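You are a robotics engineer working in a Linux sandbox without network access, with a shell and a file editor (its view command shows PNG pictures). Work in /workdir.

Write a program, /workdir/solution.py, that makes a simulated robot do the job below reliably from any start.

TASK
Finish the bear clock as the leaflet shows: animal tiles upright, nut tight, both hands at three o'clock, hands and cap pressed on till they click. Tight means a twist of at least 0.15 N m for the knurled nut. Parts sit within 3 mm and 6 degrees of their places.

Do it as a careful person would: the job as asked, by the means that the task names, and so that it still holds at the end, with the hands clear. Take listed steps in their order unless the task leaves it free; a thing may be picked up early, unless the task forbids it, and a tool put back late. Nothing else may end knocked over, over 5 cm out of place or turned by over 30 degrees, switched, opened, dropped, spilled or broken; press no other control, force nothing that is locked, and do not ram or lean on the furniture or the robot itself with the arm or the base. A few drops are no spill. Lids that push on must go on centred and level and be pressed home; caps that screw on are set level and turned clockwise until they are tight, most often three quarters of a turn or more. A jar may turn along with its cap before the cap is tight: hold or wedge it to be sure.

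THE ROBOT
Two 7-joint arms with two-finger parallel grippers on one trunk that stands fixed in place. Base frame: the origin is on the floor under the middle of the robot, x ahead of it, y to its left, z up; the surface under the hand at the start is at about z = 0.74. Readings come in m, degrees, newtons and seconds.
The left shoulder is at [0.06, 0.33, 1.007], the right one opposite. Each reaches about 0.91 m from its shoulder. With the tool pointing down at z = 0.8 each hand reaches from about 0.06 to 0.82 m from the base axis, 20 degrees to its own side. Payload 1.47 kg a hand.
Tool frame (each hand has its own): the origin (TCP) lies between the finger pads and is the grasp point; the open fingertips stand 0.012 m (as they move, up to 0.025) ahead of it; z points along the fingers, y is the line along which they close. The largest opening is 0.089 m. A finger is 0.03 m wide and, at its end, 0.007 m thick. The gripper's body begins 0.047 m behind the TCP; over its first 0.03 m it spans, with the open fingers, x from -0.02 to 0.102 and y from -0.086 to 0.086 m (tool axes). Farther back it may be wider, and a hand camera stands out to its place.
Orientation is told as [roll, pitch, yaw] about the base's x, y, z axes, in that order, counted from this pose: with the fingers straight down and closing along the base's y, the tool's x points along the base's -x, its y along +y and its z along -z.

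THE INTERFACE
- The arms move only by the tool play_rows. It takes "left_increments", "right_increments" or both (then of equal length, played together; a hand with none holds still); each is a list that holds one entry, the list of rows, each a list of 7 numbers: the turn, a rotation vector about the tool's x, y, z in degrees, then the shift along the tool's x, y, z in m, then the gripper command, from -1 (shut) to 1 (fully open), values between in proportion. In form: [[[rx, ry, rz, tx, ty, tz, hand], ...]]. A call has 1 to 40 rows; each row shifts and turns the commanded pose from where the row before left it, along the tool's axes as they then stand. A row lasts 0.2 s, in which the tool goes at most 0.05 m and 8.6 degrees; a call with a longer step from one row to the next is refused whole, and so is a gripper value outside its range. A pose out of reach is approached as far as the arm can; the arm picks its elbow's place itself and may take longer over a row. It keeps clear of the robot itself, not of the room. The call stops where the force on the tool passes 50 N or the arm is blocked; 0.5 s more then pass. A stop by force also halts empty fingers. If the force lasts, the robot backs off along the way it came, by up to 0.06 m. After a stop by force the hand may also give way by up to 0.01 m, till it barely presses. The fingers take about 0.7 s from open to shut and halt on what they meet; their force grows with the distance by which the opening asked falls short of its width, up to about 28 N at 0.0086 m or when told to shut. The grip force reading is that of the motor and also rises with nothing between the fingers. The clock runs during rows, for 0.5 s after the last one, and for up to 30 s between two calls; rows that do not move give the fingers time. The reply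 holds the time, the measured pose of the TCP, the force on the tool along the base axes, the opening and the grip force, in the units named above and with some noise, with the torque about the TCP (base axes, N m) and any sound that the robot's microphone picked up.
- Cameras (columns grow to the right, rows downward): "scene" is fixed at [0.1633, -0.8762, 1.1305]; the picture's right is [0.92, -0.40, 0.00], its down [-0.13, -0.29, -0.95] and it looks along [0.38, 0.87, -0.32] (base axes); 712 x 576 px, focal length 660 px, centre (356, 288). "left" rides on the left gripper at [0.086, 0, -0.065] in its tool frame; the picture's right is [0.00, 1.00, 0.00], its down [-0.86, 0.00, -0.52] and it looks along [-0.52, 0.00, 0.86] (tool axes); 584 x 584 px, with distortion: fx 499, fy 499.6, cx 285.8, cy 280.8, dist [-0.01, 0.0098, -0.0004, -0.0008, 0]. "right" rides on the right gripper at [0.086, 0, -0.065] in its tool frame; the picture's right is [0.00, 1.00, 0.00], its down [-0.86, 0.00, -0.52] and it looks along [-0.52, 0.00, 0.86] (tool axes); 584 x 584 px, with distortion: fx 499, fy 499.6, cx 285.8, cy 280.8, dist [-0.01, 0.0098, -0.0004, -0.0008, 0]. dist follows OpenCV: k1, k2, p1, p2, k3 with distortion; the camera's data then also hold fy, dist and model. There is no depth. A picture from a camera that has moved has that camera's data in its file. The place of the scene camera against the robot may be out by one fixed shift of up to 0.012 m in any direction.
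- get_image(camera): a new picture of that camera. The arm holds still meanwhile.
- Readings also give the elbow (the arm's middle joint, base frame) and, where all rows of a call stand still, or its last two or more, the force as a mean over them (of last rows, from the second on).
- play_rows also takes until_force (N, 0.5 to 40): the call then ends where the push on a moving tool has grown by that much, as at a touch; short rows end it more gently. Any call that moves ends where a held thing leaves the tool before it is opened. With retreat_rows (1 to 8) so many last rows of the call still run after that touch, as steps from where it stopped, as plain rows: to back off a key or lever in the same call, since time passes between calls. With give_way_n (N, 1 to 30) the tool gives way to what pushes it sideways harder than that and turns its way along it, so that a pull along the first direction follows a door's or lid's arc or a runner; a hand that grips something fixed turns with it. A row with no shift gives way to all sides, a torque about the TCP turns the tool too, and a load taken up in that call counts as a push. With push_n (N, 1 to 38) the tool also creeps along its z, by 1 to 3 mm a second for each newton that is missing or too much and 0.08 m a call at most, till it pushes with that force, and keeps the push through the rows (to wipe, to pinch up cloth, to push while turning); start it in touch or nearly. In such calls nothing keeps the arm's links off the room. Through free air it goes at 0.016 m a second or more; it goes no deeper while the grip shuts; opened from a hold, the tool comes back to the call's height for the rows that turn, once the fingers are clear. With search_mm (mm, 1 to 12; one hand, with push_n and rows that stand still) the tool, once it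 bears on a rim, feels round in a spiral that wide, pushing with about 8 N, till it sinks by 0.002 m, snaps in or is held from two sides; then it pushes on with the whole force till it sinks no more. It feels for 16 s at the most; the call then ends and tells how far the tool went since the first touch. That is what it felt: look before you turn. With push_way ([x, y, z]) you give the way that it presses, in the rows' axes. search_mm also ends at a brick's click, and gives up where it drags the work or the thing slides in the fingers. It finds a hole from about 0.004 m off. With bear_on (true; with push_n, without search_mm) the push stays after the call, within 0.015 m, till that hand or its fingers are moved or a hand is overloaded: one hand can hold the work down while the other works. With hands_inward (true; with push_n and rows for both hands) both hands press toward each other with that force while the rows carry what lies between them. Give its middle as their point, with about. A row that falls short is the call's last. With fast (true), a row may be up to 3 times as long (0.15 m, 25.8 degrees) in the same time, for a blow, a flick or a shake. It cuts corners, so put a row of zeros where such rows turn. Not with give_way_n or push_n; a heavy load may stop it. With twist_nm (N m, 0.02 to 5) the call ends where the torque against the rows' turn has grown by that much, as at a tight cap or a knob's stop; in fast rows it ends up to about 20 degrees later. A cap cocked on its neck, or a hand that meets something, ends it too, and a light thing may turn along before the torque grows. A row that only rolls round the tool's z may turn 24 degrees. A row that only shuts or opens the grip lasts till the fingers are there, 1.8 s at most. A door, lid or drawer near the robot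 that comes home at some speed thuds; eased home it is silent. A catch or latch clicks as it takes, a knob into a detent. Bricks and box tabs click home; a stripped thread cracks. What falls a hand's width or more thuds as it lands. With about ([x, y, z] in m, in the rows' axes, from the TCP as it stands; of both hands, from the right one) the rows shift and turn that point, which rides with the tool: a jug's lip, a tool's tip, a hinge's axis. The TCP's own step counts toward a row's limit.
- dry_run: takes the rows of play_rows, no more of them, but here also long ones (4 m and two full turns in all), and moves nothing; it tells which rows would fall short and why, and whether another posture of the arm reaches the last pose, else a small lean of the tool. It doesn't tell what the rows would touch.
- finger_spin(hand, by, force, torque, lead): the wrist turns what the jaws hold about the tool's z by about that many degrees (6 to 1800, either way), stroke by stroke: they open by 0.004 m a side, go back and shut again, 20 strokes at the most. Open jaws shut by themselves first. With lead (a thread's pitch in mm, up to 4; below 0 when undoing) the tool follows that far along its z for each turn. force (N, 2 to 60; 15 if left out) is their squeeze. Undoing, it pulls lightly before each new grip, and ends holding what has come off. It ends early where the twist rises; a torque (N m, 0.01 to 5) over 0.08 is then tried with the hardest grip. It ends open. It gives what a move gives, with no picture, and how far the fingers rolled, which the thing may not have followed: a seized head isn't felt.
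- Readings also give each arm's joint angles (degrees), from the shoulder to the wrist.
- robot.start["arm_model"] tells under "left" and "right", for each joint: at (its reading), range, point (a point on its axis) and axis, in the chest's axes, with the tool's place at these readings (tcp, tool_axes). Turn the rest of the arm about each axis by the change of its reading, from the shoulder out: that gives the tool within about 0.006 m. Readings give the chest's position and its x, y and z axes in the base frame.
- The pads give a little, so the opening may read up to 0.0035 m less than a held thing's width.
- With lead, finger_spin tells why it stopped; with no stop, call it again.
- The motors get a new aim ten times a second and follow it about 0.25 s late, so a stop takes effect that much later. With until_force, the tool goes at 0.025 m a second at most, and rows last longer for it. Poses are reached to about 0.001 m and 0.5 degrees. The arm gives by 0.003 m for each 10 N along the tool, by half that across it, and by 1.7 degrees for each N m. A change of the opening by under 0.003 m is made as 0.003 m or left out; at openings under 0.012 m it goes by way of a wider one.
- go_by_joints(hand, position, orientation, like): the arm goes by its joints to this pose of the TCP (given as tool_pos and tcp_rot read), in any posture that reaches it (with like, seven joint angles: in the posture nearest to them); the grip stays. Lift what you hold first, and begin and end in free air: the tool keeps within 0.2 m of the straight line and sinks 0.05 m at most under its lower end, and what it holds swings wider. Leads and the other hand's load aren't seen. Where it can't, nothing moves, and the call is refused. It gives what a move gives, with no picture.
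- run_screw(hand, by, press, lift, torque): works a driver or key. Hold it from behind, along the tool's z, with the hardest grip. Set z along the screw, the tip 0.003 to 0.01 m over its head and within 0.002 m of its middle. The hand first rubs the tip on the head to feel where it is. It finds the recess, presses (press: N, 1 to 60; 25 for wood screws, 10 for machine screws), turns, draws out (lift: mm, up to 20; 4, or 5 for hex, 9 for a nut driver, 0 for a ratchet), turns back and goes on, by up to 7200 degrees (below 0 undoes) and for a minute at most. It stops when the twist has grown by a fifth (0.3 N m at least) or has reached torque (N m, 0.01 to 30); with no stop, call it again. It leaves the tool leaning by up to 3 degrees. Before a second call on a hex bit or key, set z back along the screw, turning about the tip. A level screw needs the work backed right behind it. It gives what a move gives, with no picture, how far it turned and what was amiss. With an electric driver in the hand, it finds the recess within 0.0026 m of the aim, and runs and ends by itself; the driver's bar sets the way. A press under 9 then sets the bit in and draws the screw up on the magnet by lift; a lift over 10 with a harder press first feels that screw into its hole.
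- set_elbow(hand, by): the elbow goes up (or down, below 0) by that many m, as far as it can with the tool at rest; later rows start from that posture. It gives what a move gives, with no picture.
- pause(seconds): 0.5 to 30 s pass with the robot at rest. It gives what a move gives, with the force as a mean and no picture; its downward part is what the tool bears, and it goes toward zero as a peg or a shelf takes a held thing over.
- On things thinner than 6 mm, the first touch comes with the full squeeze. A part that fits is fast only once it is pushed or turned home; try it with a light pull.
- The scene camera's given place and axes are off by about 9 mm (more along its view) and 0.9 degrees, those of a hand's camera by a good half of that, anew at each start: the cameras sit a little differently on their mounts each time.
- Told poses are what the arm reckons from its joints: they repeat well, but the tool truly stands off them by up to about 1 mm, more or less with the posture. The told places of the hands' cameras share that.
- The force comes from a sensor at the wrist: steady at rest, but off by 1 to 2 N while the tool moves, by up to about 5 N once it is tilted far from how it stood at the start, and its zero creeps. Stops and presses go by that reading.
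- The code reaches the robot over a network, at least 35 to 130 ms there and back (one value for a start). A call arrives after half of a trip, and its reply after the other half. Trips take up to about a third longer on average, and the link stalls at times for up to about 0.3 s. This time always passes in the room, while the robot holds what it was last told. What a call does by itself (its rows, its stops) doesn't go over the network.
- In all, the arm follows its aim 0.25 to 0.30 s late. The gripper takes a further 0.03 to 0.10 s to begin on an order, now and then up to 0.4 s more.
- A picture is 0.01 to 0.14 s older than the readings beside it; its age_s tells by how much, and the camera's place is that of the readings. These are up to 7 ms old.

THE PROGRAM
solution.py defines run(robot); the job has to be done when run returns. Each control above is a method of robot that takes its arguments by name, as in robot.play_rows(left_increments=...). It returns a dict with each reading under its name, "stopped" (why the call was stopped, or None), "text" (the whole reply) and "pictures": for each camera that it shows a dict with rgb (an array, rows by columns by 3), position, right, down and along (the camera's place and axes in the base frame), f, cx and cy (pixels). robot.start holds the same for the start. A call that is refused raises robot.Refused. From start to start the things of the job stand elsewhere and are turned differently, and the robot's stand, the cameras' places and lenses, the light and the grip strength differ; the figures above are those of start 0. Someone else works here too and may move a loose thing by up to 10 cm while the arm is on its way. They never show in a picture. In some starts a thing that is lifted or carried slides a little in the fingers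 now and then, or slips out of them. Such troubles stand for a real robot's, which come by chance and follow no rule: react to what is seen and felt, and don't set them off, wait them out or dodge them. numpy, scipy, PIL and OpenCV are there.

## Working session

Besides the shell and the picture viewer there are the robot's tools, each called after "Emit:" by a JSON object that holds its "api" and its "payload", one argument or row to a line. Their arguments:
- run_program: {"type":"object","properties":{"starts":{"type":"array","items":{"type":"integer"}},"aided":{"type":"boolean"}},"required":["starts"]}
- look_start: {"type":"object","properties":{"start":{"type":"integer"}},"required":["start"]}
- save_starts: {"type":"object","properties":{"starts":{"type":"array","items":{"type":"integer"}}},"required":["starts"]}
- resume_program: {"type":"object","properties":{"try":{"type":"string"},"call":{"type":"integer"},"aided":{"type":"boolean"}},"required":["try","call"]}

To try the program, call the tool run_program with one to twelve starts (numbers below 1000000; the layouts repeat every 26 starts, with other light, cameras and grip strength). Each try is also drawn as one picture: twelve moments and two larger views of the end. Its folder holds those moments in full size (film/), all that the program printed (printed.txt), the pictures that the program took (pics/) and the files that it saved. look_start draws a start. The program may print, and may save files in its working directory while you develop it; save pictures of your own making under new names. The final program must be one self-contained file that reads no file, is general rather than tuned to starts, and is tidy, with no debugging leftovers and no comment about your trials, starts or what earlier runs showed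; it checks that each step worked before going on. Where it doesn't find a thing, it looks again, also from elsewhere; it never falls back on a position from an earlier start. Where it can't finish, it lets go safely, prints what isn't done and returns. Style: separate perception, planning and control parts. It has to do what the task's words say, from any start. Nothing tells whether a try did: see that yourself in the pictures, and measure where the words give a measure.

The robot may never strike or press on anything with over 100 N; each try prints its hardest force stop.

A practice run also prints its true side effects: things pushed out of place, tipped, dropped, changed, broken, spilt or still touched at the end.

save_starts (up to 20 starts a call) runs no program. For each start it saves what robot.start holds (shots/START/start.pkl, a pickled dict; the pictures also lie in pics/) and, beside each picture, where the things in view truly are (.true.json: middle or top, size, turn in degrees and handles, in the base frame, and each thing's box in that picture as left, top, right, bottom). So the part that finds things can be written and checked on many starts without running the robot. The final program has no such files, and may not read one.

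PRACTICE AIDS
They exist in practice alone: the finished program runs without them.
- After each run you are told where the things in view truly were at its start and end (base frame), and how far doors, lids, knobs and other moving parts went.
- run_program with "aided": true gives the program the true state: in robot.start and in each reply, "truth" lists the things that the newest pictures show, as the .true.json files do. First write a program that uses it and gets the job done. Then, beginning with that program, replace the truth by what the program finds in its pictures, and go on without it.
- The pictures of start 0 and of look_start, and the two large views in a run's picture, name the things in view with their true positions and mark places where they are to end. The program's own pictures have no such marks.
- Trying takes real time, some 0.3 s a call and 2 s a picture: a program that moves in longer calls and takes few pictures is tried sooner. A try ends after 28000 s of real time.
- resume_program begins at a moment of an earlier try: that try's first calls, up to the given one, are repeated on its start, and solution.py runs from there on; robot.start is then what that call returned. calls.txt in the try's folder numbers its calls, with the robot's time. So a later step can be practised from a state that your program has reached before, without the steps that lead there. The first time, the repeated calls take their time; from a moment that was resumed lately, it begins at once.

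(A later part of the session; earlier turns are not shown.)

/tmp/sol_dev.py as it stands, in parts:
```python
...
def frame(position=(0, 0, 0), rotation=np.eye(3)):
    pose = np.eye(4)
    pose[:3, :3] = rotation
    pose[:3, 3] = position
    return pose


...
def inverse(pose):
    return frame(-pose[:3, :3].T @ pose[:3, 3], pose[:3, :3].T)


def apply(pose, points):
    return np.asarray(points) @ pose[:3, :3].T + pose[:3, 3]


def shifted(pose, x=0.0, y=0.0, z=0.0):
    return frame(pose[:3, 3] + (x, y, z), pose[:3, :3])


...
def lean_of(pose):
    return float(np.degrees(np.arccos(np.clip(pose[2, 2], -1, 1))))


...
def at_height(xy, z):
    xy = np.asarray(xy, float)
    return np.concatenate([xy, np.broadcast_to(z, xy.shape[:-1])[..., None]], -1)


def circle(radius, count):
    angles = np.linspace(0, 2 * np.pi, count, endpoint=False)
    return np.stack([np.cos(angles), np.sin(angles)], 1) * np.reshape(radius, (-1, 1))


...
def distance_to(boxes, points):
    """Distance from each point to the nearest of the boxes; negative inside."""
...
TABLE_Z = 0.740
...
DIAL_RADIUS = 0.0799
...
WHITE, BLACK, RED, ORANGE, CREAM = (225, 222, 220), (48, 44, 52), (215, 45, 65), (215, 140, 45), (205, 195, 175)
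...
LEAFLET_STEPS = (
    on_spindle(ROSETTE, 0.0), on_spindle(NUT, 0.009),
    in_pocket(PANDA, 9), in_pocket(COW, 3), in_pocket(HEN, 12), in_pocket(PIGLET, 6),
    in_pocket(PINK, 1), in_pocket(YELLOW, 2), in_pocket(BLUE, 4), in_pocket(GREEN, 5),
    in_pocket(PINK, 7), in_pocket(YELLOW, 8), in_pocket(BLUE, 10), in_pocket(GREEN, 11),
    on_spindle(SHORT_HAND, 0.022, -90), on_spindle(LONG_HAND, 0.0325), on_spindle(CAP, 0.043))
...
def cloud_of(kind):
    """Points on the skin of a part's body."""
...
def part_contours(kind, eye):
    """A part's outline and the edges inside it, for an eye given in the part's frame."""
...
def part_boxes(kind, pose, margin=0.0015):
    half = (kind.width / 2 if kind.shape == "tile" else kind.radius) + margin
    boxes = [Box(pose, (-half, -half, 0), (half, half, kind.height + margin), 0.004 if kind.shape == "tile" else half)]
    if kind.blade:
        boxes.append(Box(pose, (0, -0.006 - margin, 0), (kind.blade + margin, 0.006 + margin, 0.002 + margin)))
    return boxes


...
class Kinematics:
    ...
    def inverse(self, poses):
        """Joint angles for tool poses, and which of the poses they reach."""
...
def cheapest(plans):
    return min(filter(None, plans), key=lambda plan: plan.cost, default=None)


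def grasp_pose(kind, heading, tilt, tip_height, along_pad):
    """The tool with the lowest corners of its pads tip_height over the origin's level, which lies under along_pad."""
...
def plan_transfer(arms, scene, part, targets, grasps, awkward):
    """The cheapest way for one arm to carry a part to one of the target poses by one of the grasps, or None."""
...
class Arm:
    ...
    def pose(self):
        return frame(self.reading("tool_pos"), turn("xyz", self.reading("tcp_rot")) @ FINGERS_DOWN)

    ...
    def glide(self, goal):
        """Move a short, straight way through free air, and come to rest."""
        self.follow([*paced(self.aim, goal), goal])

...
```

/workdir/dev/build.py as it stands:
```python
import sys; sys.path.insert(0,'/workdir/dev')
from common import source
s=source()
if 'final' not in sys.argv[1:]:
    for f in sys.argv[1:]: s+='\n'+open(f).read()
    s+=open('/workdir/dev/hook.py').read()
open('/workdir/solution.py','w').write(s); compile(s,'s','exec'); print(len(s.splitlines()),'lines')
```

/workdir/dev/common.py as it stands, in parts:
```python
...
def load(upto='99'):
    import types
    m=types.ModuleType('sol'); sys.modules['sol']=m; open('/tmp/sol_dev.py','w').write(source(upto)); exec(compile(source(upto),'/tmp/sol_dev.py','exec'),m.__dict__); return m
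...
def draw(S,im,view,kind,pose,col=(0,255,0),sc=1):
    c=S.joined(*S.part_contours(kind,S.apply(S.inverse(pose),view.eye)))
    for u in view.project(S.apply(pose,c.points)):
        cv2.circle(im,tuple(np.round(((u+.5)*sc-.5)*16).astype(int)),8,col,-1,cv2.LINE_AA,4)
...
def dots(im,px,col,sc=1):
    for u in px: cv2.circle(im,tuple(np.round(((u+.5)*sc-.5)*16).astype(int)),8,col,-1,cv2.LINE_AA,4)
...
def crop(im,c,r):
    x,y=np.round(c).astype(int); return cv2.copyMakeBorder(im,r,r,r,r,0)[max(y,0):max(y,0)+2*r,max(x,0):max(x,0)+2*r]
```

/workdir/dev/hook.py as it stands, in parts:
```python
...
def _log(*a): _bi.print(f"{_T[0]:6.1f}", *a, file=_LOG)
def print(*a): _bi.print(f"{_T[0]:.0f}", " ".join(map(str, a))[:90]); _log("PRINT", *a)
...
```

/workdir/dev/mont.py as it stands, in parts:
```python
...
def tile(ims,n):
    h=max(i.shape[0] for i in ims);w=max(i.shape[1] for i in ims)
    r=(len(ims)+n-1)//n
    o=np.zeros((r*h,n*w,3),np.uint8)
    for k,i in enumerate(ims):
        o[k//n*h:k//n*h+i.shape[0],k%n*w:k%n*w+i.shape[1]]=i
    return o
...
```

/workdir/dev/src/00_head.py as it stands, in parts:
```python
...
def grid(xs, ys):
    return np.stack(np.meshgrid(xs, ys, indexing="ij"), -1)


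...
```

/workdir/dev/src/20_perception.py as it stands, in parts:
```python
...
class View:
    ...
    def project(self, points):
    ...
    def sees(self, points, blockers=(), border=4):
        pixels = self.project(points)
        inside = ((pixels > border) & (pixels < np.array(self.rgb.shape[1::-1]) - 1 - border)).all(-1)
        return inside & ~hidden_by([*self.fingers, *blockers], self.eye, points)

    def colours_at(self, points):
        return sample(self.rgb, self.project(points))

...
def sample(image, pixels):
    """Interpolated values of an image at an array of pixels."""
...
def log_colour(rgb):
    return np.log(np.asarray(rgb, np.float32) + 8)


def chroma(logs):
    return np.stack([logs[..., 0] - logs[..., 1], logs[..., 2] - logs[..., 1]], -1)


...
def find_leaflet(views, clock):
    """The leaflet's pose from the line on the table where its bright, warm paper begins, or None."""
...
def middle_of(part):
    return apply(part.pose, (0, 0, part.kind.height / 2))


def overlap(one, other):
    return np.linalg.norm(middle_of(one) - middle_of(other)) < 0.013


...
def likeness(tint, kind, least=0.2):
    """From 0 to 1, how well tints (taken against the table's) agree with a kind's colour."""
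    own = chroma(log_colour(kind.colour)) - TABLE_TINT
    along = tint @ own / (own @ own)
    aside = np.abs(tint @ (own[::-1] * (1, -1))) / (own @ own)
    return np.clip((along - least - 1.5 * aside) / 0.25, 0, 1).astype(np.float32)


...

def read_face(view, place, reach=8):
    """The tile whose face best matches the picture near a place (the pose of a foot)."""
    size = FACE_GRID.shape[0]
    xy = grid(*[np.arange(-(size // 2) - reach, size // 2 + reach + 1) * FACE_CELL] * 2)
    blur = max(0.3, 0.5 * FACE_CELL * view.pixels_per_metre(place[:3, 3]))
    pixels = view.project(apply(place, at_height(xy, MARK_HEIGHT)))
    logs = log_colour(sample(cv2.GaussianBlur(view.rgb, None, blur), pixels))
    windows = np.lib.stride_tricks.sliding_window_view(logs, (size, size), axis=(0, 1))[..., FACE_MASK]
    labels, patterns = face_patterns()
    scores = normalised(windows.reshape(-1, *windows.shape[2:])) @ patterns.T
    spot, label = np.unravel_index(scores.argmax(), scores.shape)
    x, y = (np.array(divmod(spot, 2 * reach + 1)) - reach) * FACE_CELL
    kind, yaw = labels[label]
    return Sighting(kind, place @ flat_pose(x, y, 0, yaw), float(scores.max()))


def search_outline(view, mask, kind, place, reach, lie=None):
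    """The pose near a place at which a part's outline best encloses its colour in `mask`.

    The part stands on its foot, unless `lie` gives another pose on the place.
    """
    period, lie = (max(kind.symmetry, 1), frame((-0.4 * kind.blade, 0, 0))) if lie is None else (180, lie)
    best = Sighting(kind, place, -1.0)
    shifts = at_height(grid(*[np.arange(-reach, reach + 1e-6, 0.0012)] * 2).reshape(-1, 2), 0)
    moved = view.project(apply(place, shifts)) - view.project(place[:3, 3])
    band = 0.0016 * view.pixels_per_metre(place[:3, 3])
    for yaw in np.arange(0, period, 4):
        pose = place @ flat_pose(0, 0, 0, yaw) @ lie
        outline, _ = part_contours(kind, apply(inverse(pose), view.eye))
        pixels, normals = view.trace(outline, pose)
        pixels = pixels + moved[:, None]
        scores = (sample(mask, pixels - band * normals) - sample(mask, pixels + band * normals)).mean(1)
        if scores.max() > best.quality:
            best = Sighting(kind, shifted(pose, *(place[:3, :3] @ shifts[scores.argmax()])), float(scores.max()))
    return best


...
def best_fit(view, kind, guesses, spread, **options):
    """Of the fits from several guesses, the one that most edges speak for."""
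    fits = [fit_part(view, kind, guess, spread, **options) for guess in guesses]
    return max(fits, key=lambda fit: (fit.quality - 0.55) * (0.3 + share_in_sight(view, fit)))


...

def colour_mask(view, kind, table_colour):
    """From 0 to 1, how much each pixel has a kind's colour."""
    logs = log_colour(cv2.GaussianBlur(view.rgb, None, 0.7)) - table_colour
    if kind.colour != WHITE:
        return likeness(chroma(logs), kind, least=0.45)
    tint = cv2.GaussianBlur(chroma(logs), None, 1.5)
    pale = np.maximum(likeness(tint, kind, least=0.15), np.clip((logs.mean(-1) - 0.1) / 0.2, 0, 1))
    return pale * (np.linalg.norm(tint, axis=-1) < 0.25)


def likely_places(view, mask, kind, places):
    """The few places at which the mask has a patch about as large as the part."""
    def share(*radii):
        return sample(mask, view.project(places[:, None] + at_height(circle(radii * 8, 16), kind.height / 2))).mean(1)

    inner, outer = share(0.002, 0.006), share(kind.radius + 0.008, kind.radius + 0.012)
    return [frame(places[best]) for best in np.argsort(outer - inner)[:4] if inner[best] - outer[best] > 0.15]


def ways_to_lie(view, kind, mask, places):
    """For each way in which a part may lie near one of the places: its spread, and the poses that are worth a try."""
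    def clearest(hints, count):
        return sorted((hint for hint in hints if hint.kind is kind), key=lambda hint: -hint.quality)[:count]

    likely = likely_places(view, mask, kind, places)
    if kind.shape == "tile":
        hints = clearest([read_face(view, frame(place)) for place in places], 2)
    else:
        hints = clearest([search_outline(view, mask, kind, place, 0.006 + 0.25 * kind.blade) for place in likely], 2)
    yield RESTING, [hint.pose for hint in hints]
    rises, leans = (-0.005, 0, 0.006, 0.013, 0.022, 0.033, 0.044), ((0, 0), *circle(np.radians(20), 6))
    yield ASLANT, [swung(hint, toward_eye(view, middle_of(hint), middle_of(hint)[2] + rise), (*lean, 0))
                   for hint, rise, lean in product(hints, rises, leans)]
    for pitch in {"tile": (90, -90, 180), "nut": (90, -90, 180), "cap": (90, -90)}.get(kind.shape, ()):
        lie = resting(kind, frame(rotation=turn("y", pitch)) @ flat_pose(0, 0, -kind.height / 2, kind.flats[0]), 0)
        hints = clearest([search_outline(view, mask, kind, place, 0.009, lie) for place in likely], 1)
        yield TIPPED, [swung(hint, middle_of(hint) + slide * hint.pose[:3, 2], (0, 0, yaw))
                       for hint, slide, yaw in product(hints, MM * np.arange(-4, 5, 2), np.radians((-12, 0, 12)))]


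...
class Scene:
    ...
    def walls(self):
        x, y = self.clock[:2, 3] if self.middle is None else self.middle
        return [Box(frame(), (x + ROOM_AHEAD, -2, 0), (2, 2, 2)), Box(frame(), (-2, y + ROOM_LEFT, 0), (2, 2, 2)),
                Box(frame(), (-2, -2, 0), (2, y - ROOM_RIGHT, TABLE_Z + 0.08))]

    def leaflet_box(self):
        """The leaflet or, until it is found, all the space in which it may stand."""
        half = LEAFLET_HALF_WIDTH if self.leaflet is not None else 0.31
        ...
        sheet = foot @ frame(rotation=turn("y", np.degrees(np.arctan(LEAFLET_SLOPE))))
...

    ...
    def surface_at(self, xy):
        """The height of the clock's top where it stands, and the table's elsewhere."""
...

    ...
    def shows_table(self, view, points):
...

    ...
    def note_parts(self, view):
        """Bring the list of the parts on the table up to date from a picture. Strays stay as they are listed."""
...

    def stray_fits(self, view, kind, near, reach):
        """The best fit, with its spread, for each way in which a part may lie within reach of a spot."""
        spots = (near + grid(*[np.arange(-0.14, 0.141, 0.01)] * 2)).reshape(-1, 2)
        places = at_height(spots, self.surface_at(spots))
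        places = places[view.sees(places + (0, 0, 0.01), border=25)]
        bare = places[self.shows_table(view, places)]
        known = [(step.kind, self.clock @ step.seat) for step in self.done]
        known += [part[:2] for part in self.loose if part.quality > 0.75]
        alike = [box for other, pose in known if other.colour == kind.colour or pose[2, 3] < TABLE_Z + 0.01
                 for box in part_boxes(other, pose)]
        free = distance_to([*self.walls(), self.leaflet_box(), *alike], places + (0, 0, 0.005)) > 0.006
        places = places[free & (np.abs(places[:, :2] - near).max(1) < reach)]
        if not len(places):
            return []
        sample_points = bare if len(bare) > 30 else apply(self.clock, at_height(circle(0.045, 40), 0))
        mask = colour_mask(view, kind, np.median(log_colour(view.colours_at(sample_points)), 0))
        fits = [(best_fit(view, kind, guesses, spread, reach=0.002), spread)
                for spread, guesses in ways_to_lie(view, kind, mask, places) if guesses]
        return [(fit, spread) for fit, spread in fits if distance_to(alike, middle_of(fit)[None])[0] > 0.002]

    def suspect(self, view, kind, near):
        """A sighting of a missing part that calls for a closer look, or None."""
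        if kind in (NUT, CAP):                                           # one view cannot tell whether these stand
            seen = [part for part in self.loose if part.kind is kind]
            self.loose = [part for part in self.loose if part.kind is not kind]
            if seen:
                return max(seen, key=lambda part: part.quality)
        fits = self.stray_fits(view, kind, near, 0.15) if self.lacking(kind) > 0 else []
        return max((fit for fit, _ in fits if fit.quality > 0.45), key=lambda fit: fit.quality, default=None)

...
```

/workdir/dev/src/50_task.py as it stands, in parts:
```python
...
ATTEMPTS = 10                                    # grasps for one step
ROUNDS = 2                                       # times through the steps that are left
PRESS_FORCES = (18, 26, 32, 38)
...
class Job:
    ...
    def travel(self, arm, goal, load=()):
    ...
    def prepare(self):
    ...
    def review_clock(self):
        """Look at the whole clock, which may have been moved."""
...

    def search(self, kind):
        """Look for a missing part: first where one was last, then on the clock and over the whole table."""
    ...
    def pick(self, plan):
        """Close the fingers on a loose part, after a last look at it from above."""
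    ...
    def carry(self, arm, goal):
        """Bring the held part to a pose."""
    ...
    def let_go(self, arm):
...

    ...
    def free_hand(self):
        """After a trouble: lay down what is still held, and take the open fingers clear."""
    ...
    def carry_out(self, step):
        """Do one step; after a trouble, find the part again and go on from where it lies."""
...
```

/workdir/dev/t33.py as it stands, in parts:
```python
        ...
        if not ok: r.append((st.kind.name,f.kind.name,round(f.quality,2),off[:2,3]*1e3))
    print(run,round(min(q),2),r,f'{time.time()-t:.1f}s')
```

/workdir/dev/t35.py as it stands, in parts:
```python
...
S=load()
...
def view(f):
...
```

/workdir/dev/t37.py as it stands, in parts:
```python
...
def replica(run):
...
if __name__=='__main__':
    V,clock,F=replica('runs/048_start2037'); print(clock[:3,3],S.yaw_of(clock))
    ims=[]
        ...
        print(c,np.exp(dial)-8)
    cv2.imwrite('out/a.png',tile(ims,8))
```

```bash
cd /workdir; python - <<'EOF'
p='dev/src/20_perception.py'; s=open(p).read()
s=s.replace('''def colour_mask(view, kind, table_colour):
    """From 0 to 1, how much each pixel has a kind's colour."""
    logs = log_colour(cv2.GaussianBlur(view.rgb, None, 0.7)) - table_colour
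    if kind.colour != WHITE:
        return likeness(chroma(logs), kind, least=0.45)
    tint = cv2.GaussianBlur(chroma(logs), None, 1.5)
    pale = np.maximum(likeness(tint, kind, least=0.15), np.clip((logs.mean(-1) - 0.1) / 0.2, 0, 1))
    return pale * (np.linalg.norm(tint, axis=-1) < 0.25)
''','''DIAL_OVER_TABLE = np.array([0.67, 0.61, 0.48], np.float32)       # the difference of their log colours


def colour_mask(view, kind, clock, bare):
    """From 0 to 1, how much each pixel has a kind's colour. `bare` are points at which the table shows."""
    logs = log_colour(cv2.GaussianBlur(view.rgb, None, 0.7))
    rim = np.round(view.project(apply(clock, at_height(circle(DIAL_RADIUS, 90), 0)))).astype(np.int32)
    on_dial = cv2.fillPoly(np.zeros(logs.shape[:2], np.uint8), [rim], 1) > 0
    dial = np.median(logs[on_dial] if on_dial.any() else logs.reshape(-1, 3), 0)
    table = np.median(sample(logs, view.project(bare)), 0) if len(bare) > 30 else dial - DIAL_OVER_TABLE
    if kind.colour != WHITE:
        return likeness(chroma(logs - table), kind, least=0.45)
    logs -= np.where(on_dial[..., None], dial, table)
    tint, light = cv2.GaussianBlur(chroma(logs), None, 1.5), logs.mean(-1)
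    paler = np.maximum(likeness(tint, kind, least=0.15), (light - 0.1) / 0.2)
    greyer = np.maximum((tint[..., 1] - 0.02) / 0.025, (-light - 0.3) / 0.2)     # a bluer top and darker sides
    return np.where(on_dial, greyer, paler).clip(0, 1) * (np.linalg.norm(tint, axis=-1) < 0.25)
''')
s=s.replace('''        sample_points = bare if len(bare) > 30 else apply(self.clock, at_height(circle(0.045, 40), 0))
        mask = colour_mask(view, kind, np.median(log_colour(view.colours_at(sample_points)), 0))
''','''        mask = colour_mask(view, kind, self.clock, bare)
''')
s=s.replace('''        alike = [box for other, pose in known if other.colour == kind.colour or pose[2, 3] < TABLE_Z + 0.01
                 for box in part_boxes(other, pose)]
        free = distance_to([*self.walls(), self.leaflet_box(), *alike], places + (0, 0, 0.005)) > 0.006
''','''        alike = [box for other, pose in known if other.colour == kind.colour or pose[2, 3] < TABLE_Z + 0.01
                 for box in part_boxes(other, pose)]
        taken = alike + [box for other, pose in known if other.shape == "tile" for box in part_boxes(other, pose, 0)]
        free = distance_to([*self.walls(), self.leaflet_box(), *alike], places + (0, 0, 0.005)) > 0.006
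''')
s=s.replace('''if distance_to(alike, middle_of(fit)[None])[0] > 0.002]''','''if distance_to(taken, middle_of(fit)[None])[0] > 0.002]''')
open(p,'w').write(s)
EOF
cat > dev/t39.py <<'EOF'
from t37 import *
V,clock,F=replica('runs/048_start2037'); ims=[]
L=S.find_leaflet([V(c) for c in F if c<34],clock)
for c in (90,92,94,96,100,102,104,106,108,110,412,414,416,420):
    v=V(c); done=list(S.LEAFLET_STEPS[:3]) if c<200 else [s for s in S.LEAFLET_STEPS if s.kind is not S.COW]
    sc=S.Scene(clock,clock[:2,3],L,[],done); t=time.time()
    M=[]; cm=S.colour_mask
    def cm2(*a): M.append(cm(*a)); return M[-1]
    S.colour_mask=cm2
    fits=sc.stray_fits(v,S.COW,clock[:2,3],.15); S.colour_mask=cm
    print(c,[(round(f.quality,2),round(S.lean_of(f.pose)),np.round(S.middle_of(f)*1e3).astype(int).tolist()) for f,_ in fits],f'{time.time()-t:.1f}')
    im=bgr(v); b=max(fits,key=lambda f:f[0].quality,default=None)
    if b: draw(S,im,v,S.COW,b[0].pose)
    ims+=[cv2.resize(im,None,fx=.36,fy=.36,interpolation=cv2.INTER_AREA),cv2.resize(cv2.cvtColor((M[0]*255).astype(np.uint8),8),None,fx=.36,fy=.36,interpolation=cv2.INTER_AREA)]
cv2.imwrite('out/a.png',tile(ims,8))
EOF
OMP_NUM_THREADS=1 python dev/t39.py
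```

```text
90 [(0.13, 0, [709, 33, 777]), (0.17, 21, [707, 32, 784]), (0.47, 91, [756, -156, 754]), (0.7, 90, [599, -75, 784]), (0.55, 180, [599, -74, 782])] 7.6
92 [(0.15, 0, [573, 21, 777]), (0.17, 16, [582, 15, 798]), (0.4, 89, [701, -54, 784]), (0.49, 92, [699, -54, 784]), (0.41, 180, [598, -73, 774])] 4.9
94 [(0.18, 0, [578, 19, 777]), (0.19, 20, [582, 16, 782]), (0.32, 88, [704, -52, 784]), (0.33, 91, [605, -74, 784]), (0.4, 180, [601, -76, 778])] 4.6
96 [(0.15, 0, [578, -100, 777]), (0.27, 11, [602, -85, 807]), (0.41, 91, [705, -56, 784]), (0.51, 90, [704, -53, 784]), (0.48, 179, [596, -75, 782])] 4.5
100 [(0.15, 0, [693, -103, 777]), (0.14, 21, [684, 18, 800]), (0.71, 90, [598, -76, 784]), (0.7, 91, [599, -75, 784]), (0.35, 180, [601, -74, 774])] 5.5
102 [(0.15, 0, [697, 16, 777]), (0.16, 20, [688, -14, 824]), (0.35, 91, [603, -70, 784]), (0.38, 90, [603, -69, 784]), (0.39, 180, [598, -67, 778])] 5.7
104 [(0.28, 0, [639, 38, 777]), (0.32, 2, [640, 39, 776]), (0.32, 90, [751, -141, 784]), (0.42, 90, [752, -146, 784]), (0.38, 180, [583, -77, 782])] 4.7
106 [(0.14, 0, [578, -106, 777]), (0.19, 19, [604, -99, 812]), (0.77, 90, [599, -75, 784]), (0.72, 92, [599, -75, 784]), (0.34, 179, [591, -72, 776])] 4.6
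108 [(0.13, 0, [698, -104, 777]), (0.19, 13, [700, -107, 771]), (0.8, 90, [599, -75, 784]), (0.39, 90, [589, -82, 784]), (0.43, 180, [598, -73, 778])] 4.2
110 [(0.16, 0, [708, 33, 777]), (0.19, 20, [708, 33, 772]), (0.83, 91, [599, -76, 784]), (0.82, 90, [599, -75, 784]), (0.64, 180, [599, -74, 774])] 6.2
412 [(0.19, 0, [569, -73, 777]), (0.21, 5, [574, -73, 792]), (0.6, 94, [532, -42, 784]), (0.58, 93, [532, -42, 784])] 6.8
414 [(0.16, 0, [568, -18, 777]), (0.22, 27, [580, -31, 810]), (0.47, 90, [648, -112, 784]), (0.4, 91, [651, -110, 784])] 5.8
416 [(0.12, 0, [594, -48, 777]), (0.18, 12, [588, -52, 789]), (0.61, 90, [526, -51, 784]), (0.61, 89, [527, -46, 784])] 3.9
420 [(0.14, 0, [612, -85, 777]), (0.25, 19, [607, -77, 800]), (0.49, 89, [526, -41, 784]), (0.62, 87, [538, -40, 784])] 3.4
```

View /workdir/out/a.png

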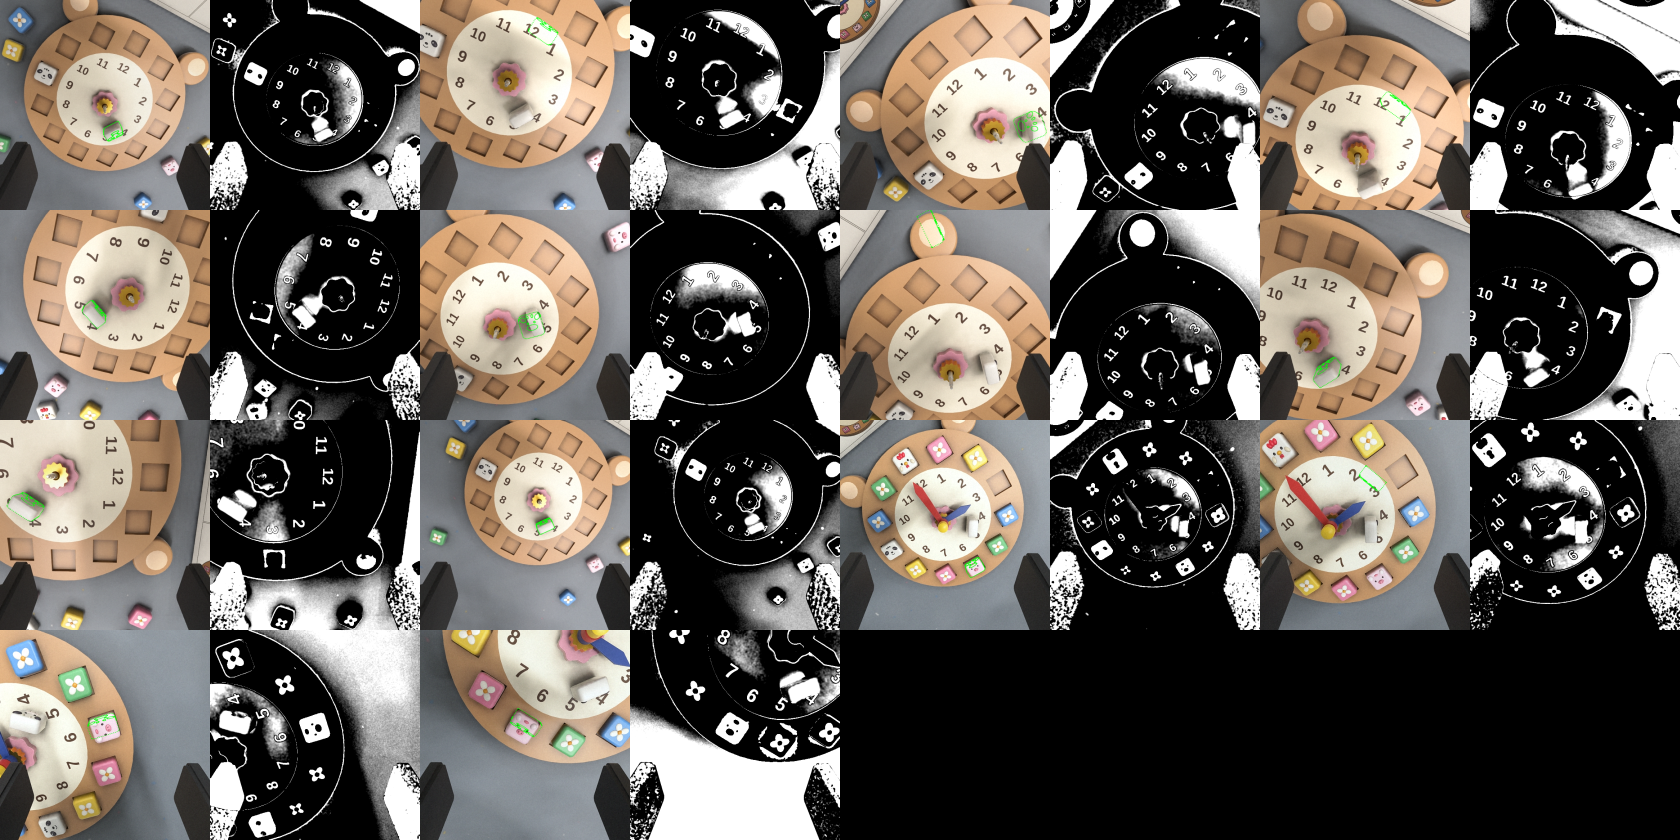

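```bash
cd /workdir; python - <<'EOF'
p='dev/src/20_perception.py'; s=open(p).read()
s=s.replace('''def search_outline(view, mask, kind, place, reach, lie=None):
    """The pose near a place at which a part's outline best encloses its colour in `mask`.

    The part stands on its foot, unless `lie` gives another pose on the place.
    """
''','''def search_outline(view, mask, kind, place, reach, lie=None):
    """The pose near a place at which a part's outline best encloses its colour in `mask`.

    The part stands on its foot, unless `lie` gives another pose on the place. A white tile's colour tells
    little, so the edges along its outline count as well.
    """
''')
s=s.replace('''        scores = (sample(mask, pixels - band * normals) - sample(mask, pixels + band * normals)).mean(1)
''','''        scores = (sample(mask, pixels - band * normals) - sample(mask, pixels + band * normals)).mean(1)
        if kind.colour == WHITE:
            inner, outer = (log_colour(sample(view.rgb, pixels + side * band * normals)) for side in (-EB, EB))
            scores = MW * scores + np.minimum(np.linalg.norm(inner - outer, axis=-1) / ET, 1).mean(1)
''')
s=s.replace('''def read_face(''','''EB, ET, MW, GL, NL = 0.6, 0.2, 0.5, 0.05, 4


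def read_face(''')
s=s.replace('''    greyer = np.maximum((tint[..., 1] - 0.02) / 0.025, (-light - 0.3) / 0.2)     # a bluer top and darker sides
''','''    greyer = np.maximum((tint[..., 1] - 0.02) / 0.025 * (light < GL), (-light - 0.3) / 0.2)
''')
s=s.replace('''np.argsort(outer - inner)[:4]''','''np.argsort(outer - inner)[:NL]''')
s=s.replace('''        alike = [box for other, pose in known if other.colour == kind.colour or pose[2, 3] < TABLE_Z + 0.01
                 for box in part_boxes(other, pose)]
''','''        alike = [box for other, pose in known for box in part_boxes(other, pose)
                 if np.abs(np.subtract(other.colour, kind.colour)).max() < 45 or pose[2, 3] < TABLE_Z + 0.01]
''')
open(p,'w').write(s)
EOF
cat > dev/t40.py <<'EOF'
from t37 import *
V,clock,F=replica('runs/048_start2037')
L=S.find_leaflet([V(c) for c in F if c<34],clock); P=np.array((.599,-.075,.784))
for a in sys.argv[1:]: exec('S.'+a)
out=[]; t=time.time()
for c in [c for c in F if 90<=c<=126 or 412<=c<=420 or 459<=c<=485]:
    v=V(c)
    if not v.sees(P+S.at_height(S.circle(.018,8),0)).all(): continue
    done=list(S.LEAFLET_STEPS[:3]) if c<200 else [s for s in S.LEAFLET_STEPS if s.kind is not S.COW]
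    sc=S.Scene(clock,clock[:2,3],L,[],done); sc.note_parts(v)
    fits=sc.stray_fits(v,S.COW,clock[:2,3],.15); b=max((f for f,_ in fits),key=lambda f:f.quality,default=None)
    if b is None: out.append((c,0,0,'none')); continue
    e=np.linalg.norm(S.middle_of(b)-P)*1e3
    out.append((c,round(b.quality,2),round(e),'HIT' if e<3 and abs(S.lean_of(b.pose)-90)<10 and b.quality>.45 else 'near' if e<12 and b.quality>.45 else 'FALSE' if b.quality>.45 else 'miss'))
from collections import Counter
print(sys.argv[1:],Counter(o[3] for o in out),f'{(time.time()-t)/len(out):.1f}s'); print(' '.join(f'{c}:{q}/{e}{w[0]}' for c,q,e,w in out))
EOF
export OMP_NUM_THREADS=1; (python dev/t40.py > /tmp/a.txt &  python dev/t40.py NL=8 > /tmp/b.txt; wait); cat /tmp/a.txt /tmp/b.txt
```

```text
[] Counter({'HIT': 11, 'FALSE': 7, 'near': 3}) 6.1s
90:0.53/3n 92:0.62/73F 96:0.77/1H 100:0.69/1H 102:0.7/1H 104:0.48/181F 106:0.77/1H 108:0.77/0H 110:0.64/10n 114:0.78/1H 120:0.5/6n 122:0.76/1H 124:0.87/1H 412:0.71/57F 414:0.67/58F 416:0.64/63F 420:0.74/1H 461:0.67/108F 479:0.76/60F 481:0.72/1H 483:0.88/1H
['NL=8'] Counter({'HIT': 10, 'FALSE': 8, 'near': 3}) 6.7s
90:0.53/3n 92:0.64/73F 96:0.76/1H 100:0.7/1H 102:0.7/1H 104:0.48/181F 106:0.77/1H 108:0.77/0H 110:0.64/10n 114:0.8/1H 120:0.5/6n 122:0.76/1H 124:0.87/1H 412:0.71/57F 414:0.74/56F 416:0.64/63F 420:0.69/54F 461:0.67/108F 479:0.76/60F 481:0.72/1H 483:0.88/1H
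```

```bash
cd /workdir; cat > dev/t41.py <<'EOF'
from t37 import *
V,clock,F=replica('runs/048_start2037')
L=S.find_leaflet([V(c) for c in F if c<34],clock); ims=[]
for c in map(int,sys.argv[1:]):
    v=V(c); done=list(S.LEAFLET_STEPS[:3]) if c<200 else [s for s in S.LEAFLET_STEPS if s.kind is not S.COW]
    sc=S.Scene(clock,clock[:2,3],L,[],done); sc.note_parts(v)
    M=[]; cm=S.colour_mask
    def cm2(*a): M.append(cm(*a)); return M[-1]
    S.colour_mask=cm2
    fits=sc.stray_fits(v,S.COW,clock[:2,3],.15); S.colour_mask=cm
    b=max(fits,key=lambda f:f[0].quality)[0]; print(c,round(b.quality,2),round(S.lean_of(b.pose)),S.middle_of(b)*1e3)
    im=bgr(v); m=cv2.cvtColor((M[0]*255).astype(np.uint8),8)
    for i in (im,m): dots(i,v.project(S.apply(b.pose,S.part_contours(S.COW,S.apply(S.inverse(b.pose),v.eye))[0].points)),(0,0,255)); ims.append(cv2.resize(crop(i,v.project(S.middle_of(b)),110),(300,300)))
cv2.imwrite('out/a.png',tile(ims,4))
EOF
OMP_NUM_THREADS=1 python dev/t41.py 92 412 414 416 461 479
```

```text
92 0.62 88 [ 635.35 -138.49  784.34]
412 0.71 90 [ 583.01 -129.59  784.3 ]
414 0.67 88 [ 581.84 -130.75  784.4 ]
416 0.64 86 [538.69 -93.22 784.35]
461 0.67 89 [ 683.74 -141.26  784.31]
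479 0.76 92 [ 589.03 -134.37  784.25]
```

View /workdir/out/a.png

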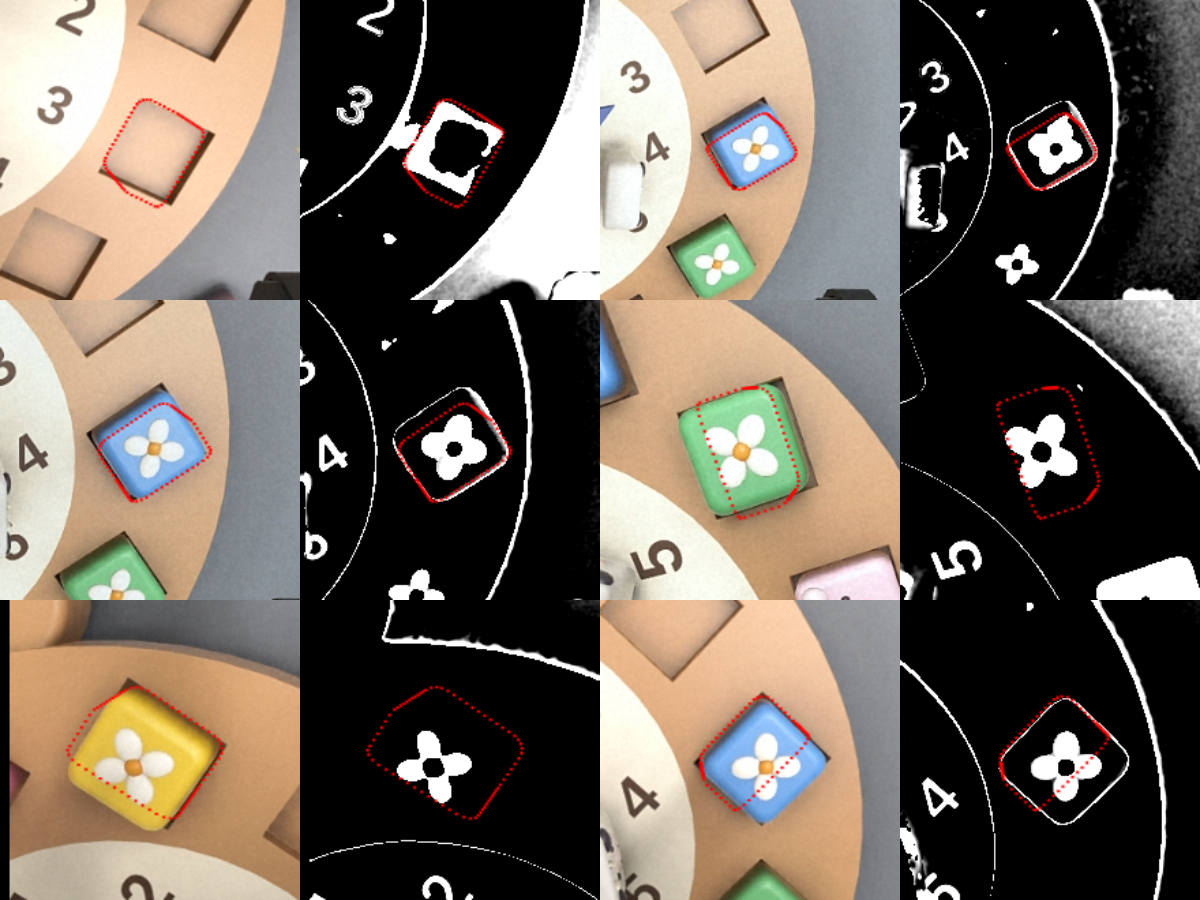

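```bash
cd /workdir; python - <<'EOF'
p='dev/src/20_perception.py'; s=open(p).read()
a=s.index('    def stray_fits('); b=s.index('    def suspect(')
s=s[:a]+'''    def stray_fits(self, view, kind, near, reach):
        """The best fit, with its spread, for each way in which a part may lie within reach of a spot."""
        spots = (near + grid(*[np.arange(-0.14, 0.141, 0.01)] * 2)).reshape(-1, 2)
        places = at_height(spots, self.surface_at(spots))
        places = places[view.sees(places + (0, 0, 0.01), border=25)]
        bare = places[self.shows_table(view, places)]
        known = [(step.kind, self.clock @ step.seat) for step in self.done]
        known += [part[:2] for part in self.loose if part.quality > 0.75]
        alike = [box for other, pose in known if other.colour == kind.colour or pose[2, 3] < TABLE_Z + 0.01
                 for box in part_boxes(other, pose)]
        tiles = [box for other, pose in known if other.shape == "tile" for box in part_boxes(other, pose, 0)]
        free = distance_to([*self.walls(), self.leaflet_box(), *alike], places + (0, 0, 0.005)) > 0.006
        places = places[free & (np.abs(places[:, :2] - near).max(1) < reach)]
        if not len(places):
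            return []
        mask = colour_mask(view, kind, self.clock, bare)
        level = distance_to(tiles if kind.shape == "tile" else [], places + (0, 0, 0.005)) > 0.003
        fits = [(best_fit(view, kind, guesses, spread, reach=0.002), spread) for spread, guesses
                in ways_to_lie(view, kind, mask, places, likely_places(view, mask, kind, places[level])) if guesses]
        return [(fit, spread) for fit, spread in fits
                if distance_to(alike, middle_of(fit)[None])[0] > 0.002 and distance_to(tiles, core_of(fit)).min() > 0]

'''+s[b:]
s=s.replace('''def ways_to_lie(view, kind, mask, places):
    """For each way in which a part may lie near one of the places: its spread, and the poses that are worth a try."""
''','''def ways_to_lie(view, kind, mask, places, likely):
    """For each way in which a part may lie: its spread, and the poses that are worth a try.

    Faces are looked for at all the places, outlines at the likely ones.
    """
''').replace('''    likely = likely_places(view, mask, kind, places)
    if kind.shape == "tile":''','''    if kind.shape == "tile":''')
s=s.replace('''def overlap(one, other):''','''def core_of(part):
    """Points well inside a part's body."""
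    return 0.4 * middle_of(part) + 0.6 * apply(part.pose, cloud_of(part.kind))


def overlap(one, other):''')
open(p,'w').write(s)
EOF
grep -n "def distance_to" -A16 dev/src/00_head.py
export OMP_NUM_THREADS=1; (python dev/t40.py GL=0.15 > /tmp/a.txt &  python dev/t40.py GL=1 NL=8 > /tmp/b.txt; wait); cat /tmp/a.txt /tmp/b.txt; (python dev/t40.py GL=0.15 NL=8 MW=0.25 > /tmp/a.txt &  python dev/t40.py GL=.15 NL=8 ET=.12 EB=.8 > /tmp/b.txt; wait); cat /tmp/a.txt /tmp/b.txt
```

```text
133:def distance_to(boxes, points):
134-    """Distance from each point to the nearest of the boxes; negative inside."""
135-    nearest = np.full(points.shape[:-1], np.inf)
136-    for box in boxes:
137-        low, high = np.array(box.low), np.array(box.high)
138-        beyond = np.abs(apply(inverse(box.pose), points) - (low + high) / 2) - (high - low) / 2
139-        x, y, z = beyond[..., 0] + box.corner, beyond[..., 1] + box.corner, beyond[..., 2]
140-        flat = np.hypot(np.maximum(x, 0), np.maximum(y, 0)) + np.minimum(np.maximum(x, y), 0) - box.corner
141-        solid = np.hypot(np.maximum(flat, 0), np.maximum(z, 0)) + np.minimum(np.maximum(flat, z), 0)
142-        nearest = np.minimum(nearest, solid)
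143-    return nearest
144-
145-
146-def hidden_by(boxes, eye, points):
147-    """Which points have one of the boxes between them and the eye."""
148-    hidden = np.zeros(points.shape[:-1], bool)
149-    for box in boxes:
['GL=0.15'] Counter({'HIT': 17, 'FALSE': 2, 'near': 1, 'miss': 1}) 5.8s
90:0.72/1H 92:0.75/1H 96:0.77/1H 100:0.7/1H 102:0.74/1H 104:0.72/3H 106:0.76/1H 108:0.8/0H 110:0.83/1H 114:0.81/1H 120:0.46/7n 122:0.76/1H 124:0.87/1H 412:0.54/88F 414:0.83/1H 416:0.37/6m 420:0.77/1H 461:0.89/1H 479:0.48/27F 481:0.76/1H 483:0.88/1H
['GL=1', 'NL=8'] Counter({'HIT': 20, 'FALSE': 1}) 6.4s
90:0.72/1H 92:0.75/1H 96:0.77/1H 100:0.7/1H 102:0.74/1H 104:0.69/1H 106:0.77/1H 108:0.8/0H 110:0.83/1H 114:0.81/1H 120:0.87/1H 122:0.76/1H 124:0.87/1H 412:0.84/1H 414:0.54/22F 416:0.73/1H 420:0.77/1H 461:0.89/1H 479:0.87/1H 481:0.76/1H 483:0.88/1H
['GL=0.15', 'NL=8', 'MW=0.25'] Counter({'HIT': 19, 'FALSE': 2}) 6.4s
90:0.7/0H 92:0.75/1H 96:0.77/1H 100:0.71/1H 102:0.74/1H 104:0.72/3H 106:0.77/1H 108:0.79/0H 110:0.83/1H 114:0.81/1H 120:0.87/1H 122:0.76/1H 124:0.87/1H 412:0.84/1H 414:0.87/153F 416:0.69/1H 420:0.77/1H 461:0.89/1H 479:0.71/131F 481:0.76/1H 483:0.88/1H
['GL=.15', 'NL=8', 'ET=.12', 'EB=.8'] Counter({'HIT': 19, 'FALSE': 2}) 6.5s
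90:0.75/0H 92:0.64/73F 96:0.76/1H 100:0.7/1H 102:0.72/1H 104:0.72/2H 106:0.76/0H 108:0.8/0H 110:0.83/1H 114:0.8/1H 120:0.87/1H 122:0.77/1H 124:0.87/1H 412:0.84/1H 414:0.8/1H 416:0.67/1H 420:0.74/1H 461:0.9/1H 479:0.48/27F 481:0.76/1H 483:0.88/1H
```

```bash
cd /workdir; python - <<'EOF'
p='dev/src/20_perception.py'; s=open(p).read()
s=s.replace('''EB, ET, MW, GL, NL = 0.6, 0.2, 0.5, 0.05, 4


''','')
s=s.replace('''            inner, outer = (log_colour(sample(view.rgb, pixels + side * band * normals)) for side in (-EB, EB))
            scores = MW * scores + np.minimum(np.linalg.norm(inner - outer, axis=-1) / ET, 1).mean(1)
''','''            inner, outer = (log_colour(sample(view.rgb, pixels + side * band * normals)) for side in (-0.6, 0.6))
            scores = scores / 2 + np.minimum(np.linalg.norm(inner - outer, axis=-1) / 0.2, 1).mean(1)
''')
s=s.replace('''    greyer = np.maximum((tint[..., 1] - 0.02) / 0.025 * (light < GL), (-light - 0.3) / 0.2)
''','''    greyer = np.maximum((tint[..., 1] - 0.02) / 0.025, (-light - 0.3) / 0.2)     # a bluer top and darker sides
''').replace('[:NL]','[:8]')
open(p,'w').write(s)
p='dev/src/50_task.py'; s=open(p).read()
s=s.replace('ROUNDS = 2 ','ROUNDS = 3 ')
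open(p,'w').write(s)
EOF
cat > dev/x7.py <<'EOF'
# experiment: let pale tiles fall on edge onto the clock, then let the program recover them
def _drop(self, kind, rng):
    sc = self.scene
    self.search(kind)
    part = [p for p in sc.loose if p.kind is kind][0]
    for _ in range(25):
        a = rng.uniform(0, 2 * np.pi); r = rng.choice([0.045, 0.052, 0.06, 0.07, 0.085])
        spot = sc.clock[:3, 3] + (r * np.cos(a), r * np.sin(a), 0)
        plans = []
        for heading in np.arange(0, 360, 90):
            grasp = grasp_pose(kind, heading, -14, 0.003, 0)
            tools = [frame(spot) @ grasp_pose(kind, o, 56, 0.016, 0) for o in range(-90, 91, 15)]
            plans.append(plan_transfer(self.arms, sc, part, [t @ inverse(grasp) for t in tools], grasp[None], 0))
        plan = cheapest(plans)
        if plan and plan.cost < 6: break
    else:
        print(kind.name, "no tip plan"); return
    self.pick(plan); arm = plan.arm
    self.carry(arm, shifted(plan.target, z=0.02)); arm.glide(plan.target @ inverse(arm.load.pose))
    self.last_seen[kind] = plan.target[:2, 3] + rng.uniform(-.03, .03, 2)
    self.let_go(arm)
    _log("DROPPED", kind.name, plan.target[:3, 3] * 1e3, plan.target[:3, 2], plan.cost); print("dropped", kind.name)
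    self.review_clock()
_ns2 = Scene.note_stray
def _n2(self, views, s):
    _ns2(self, views, s)
    for r in self.loose[-1:]:
        if r.kind is s.kind: _log("STRAY", r.kind.name, middle_of(r) * 1e3, round(lean_of(r.pose)), round(r.quality, 2)); print("  stray lean", round(lean_of(r.pose)), "q", round(r.quality, 2), "z", round(middle_of(r)[2] * 1e3))
Scene.note_stray = _n2
def _jr(self):
    self.prepare()
    rng = np.random.default_rng(int(self.scene.clock[0, 3] * 1e7))
    self.carry_out(LEAFLET_STEPS[0])
    for step in LEAFLET_STEPS[2:6]:
        try: _drop(self, step.kind, rng)
        except Trouble as t: print(step.kind.name, t); self.free_hand()
        self.carry_out(step); print(step.kind.name, "DONE" if any(s is step for s in self.scene.done) else "FAILED")
    self.travel(self.at_work, self.at_work.rest)
Job.run = _jr
EOF
python dev/build.py dev/x7.py
```

```text
2122 lines
```

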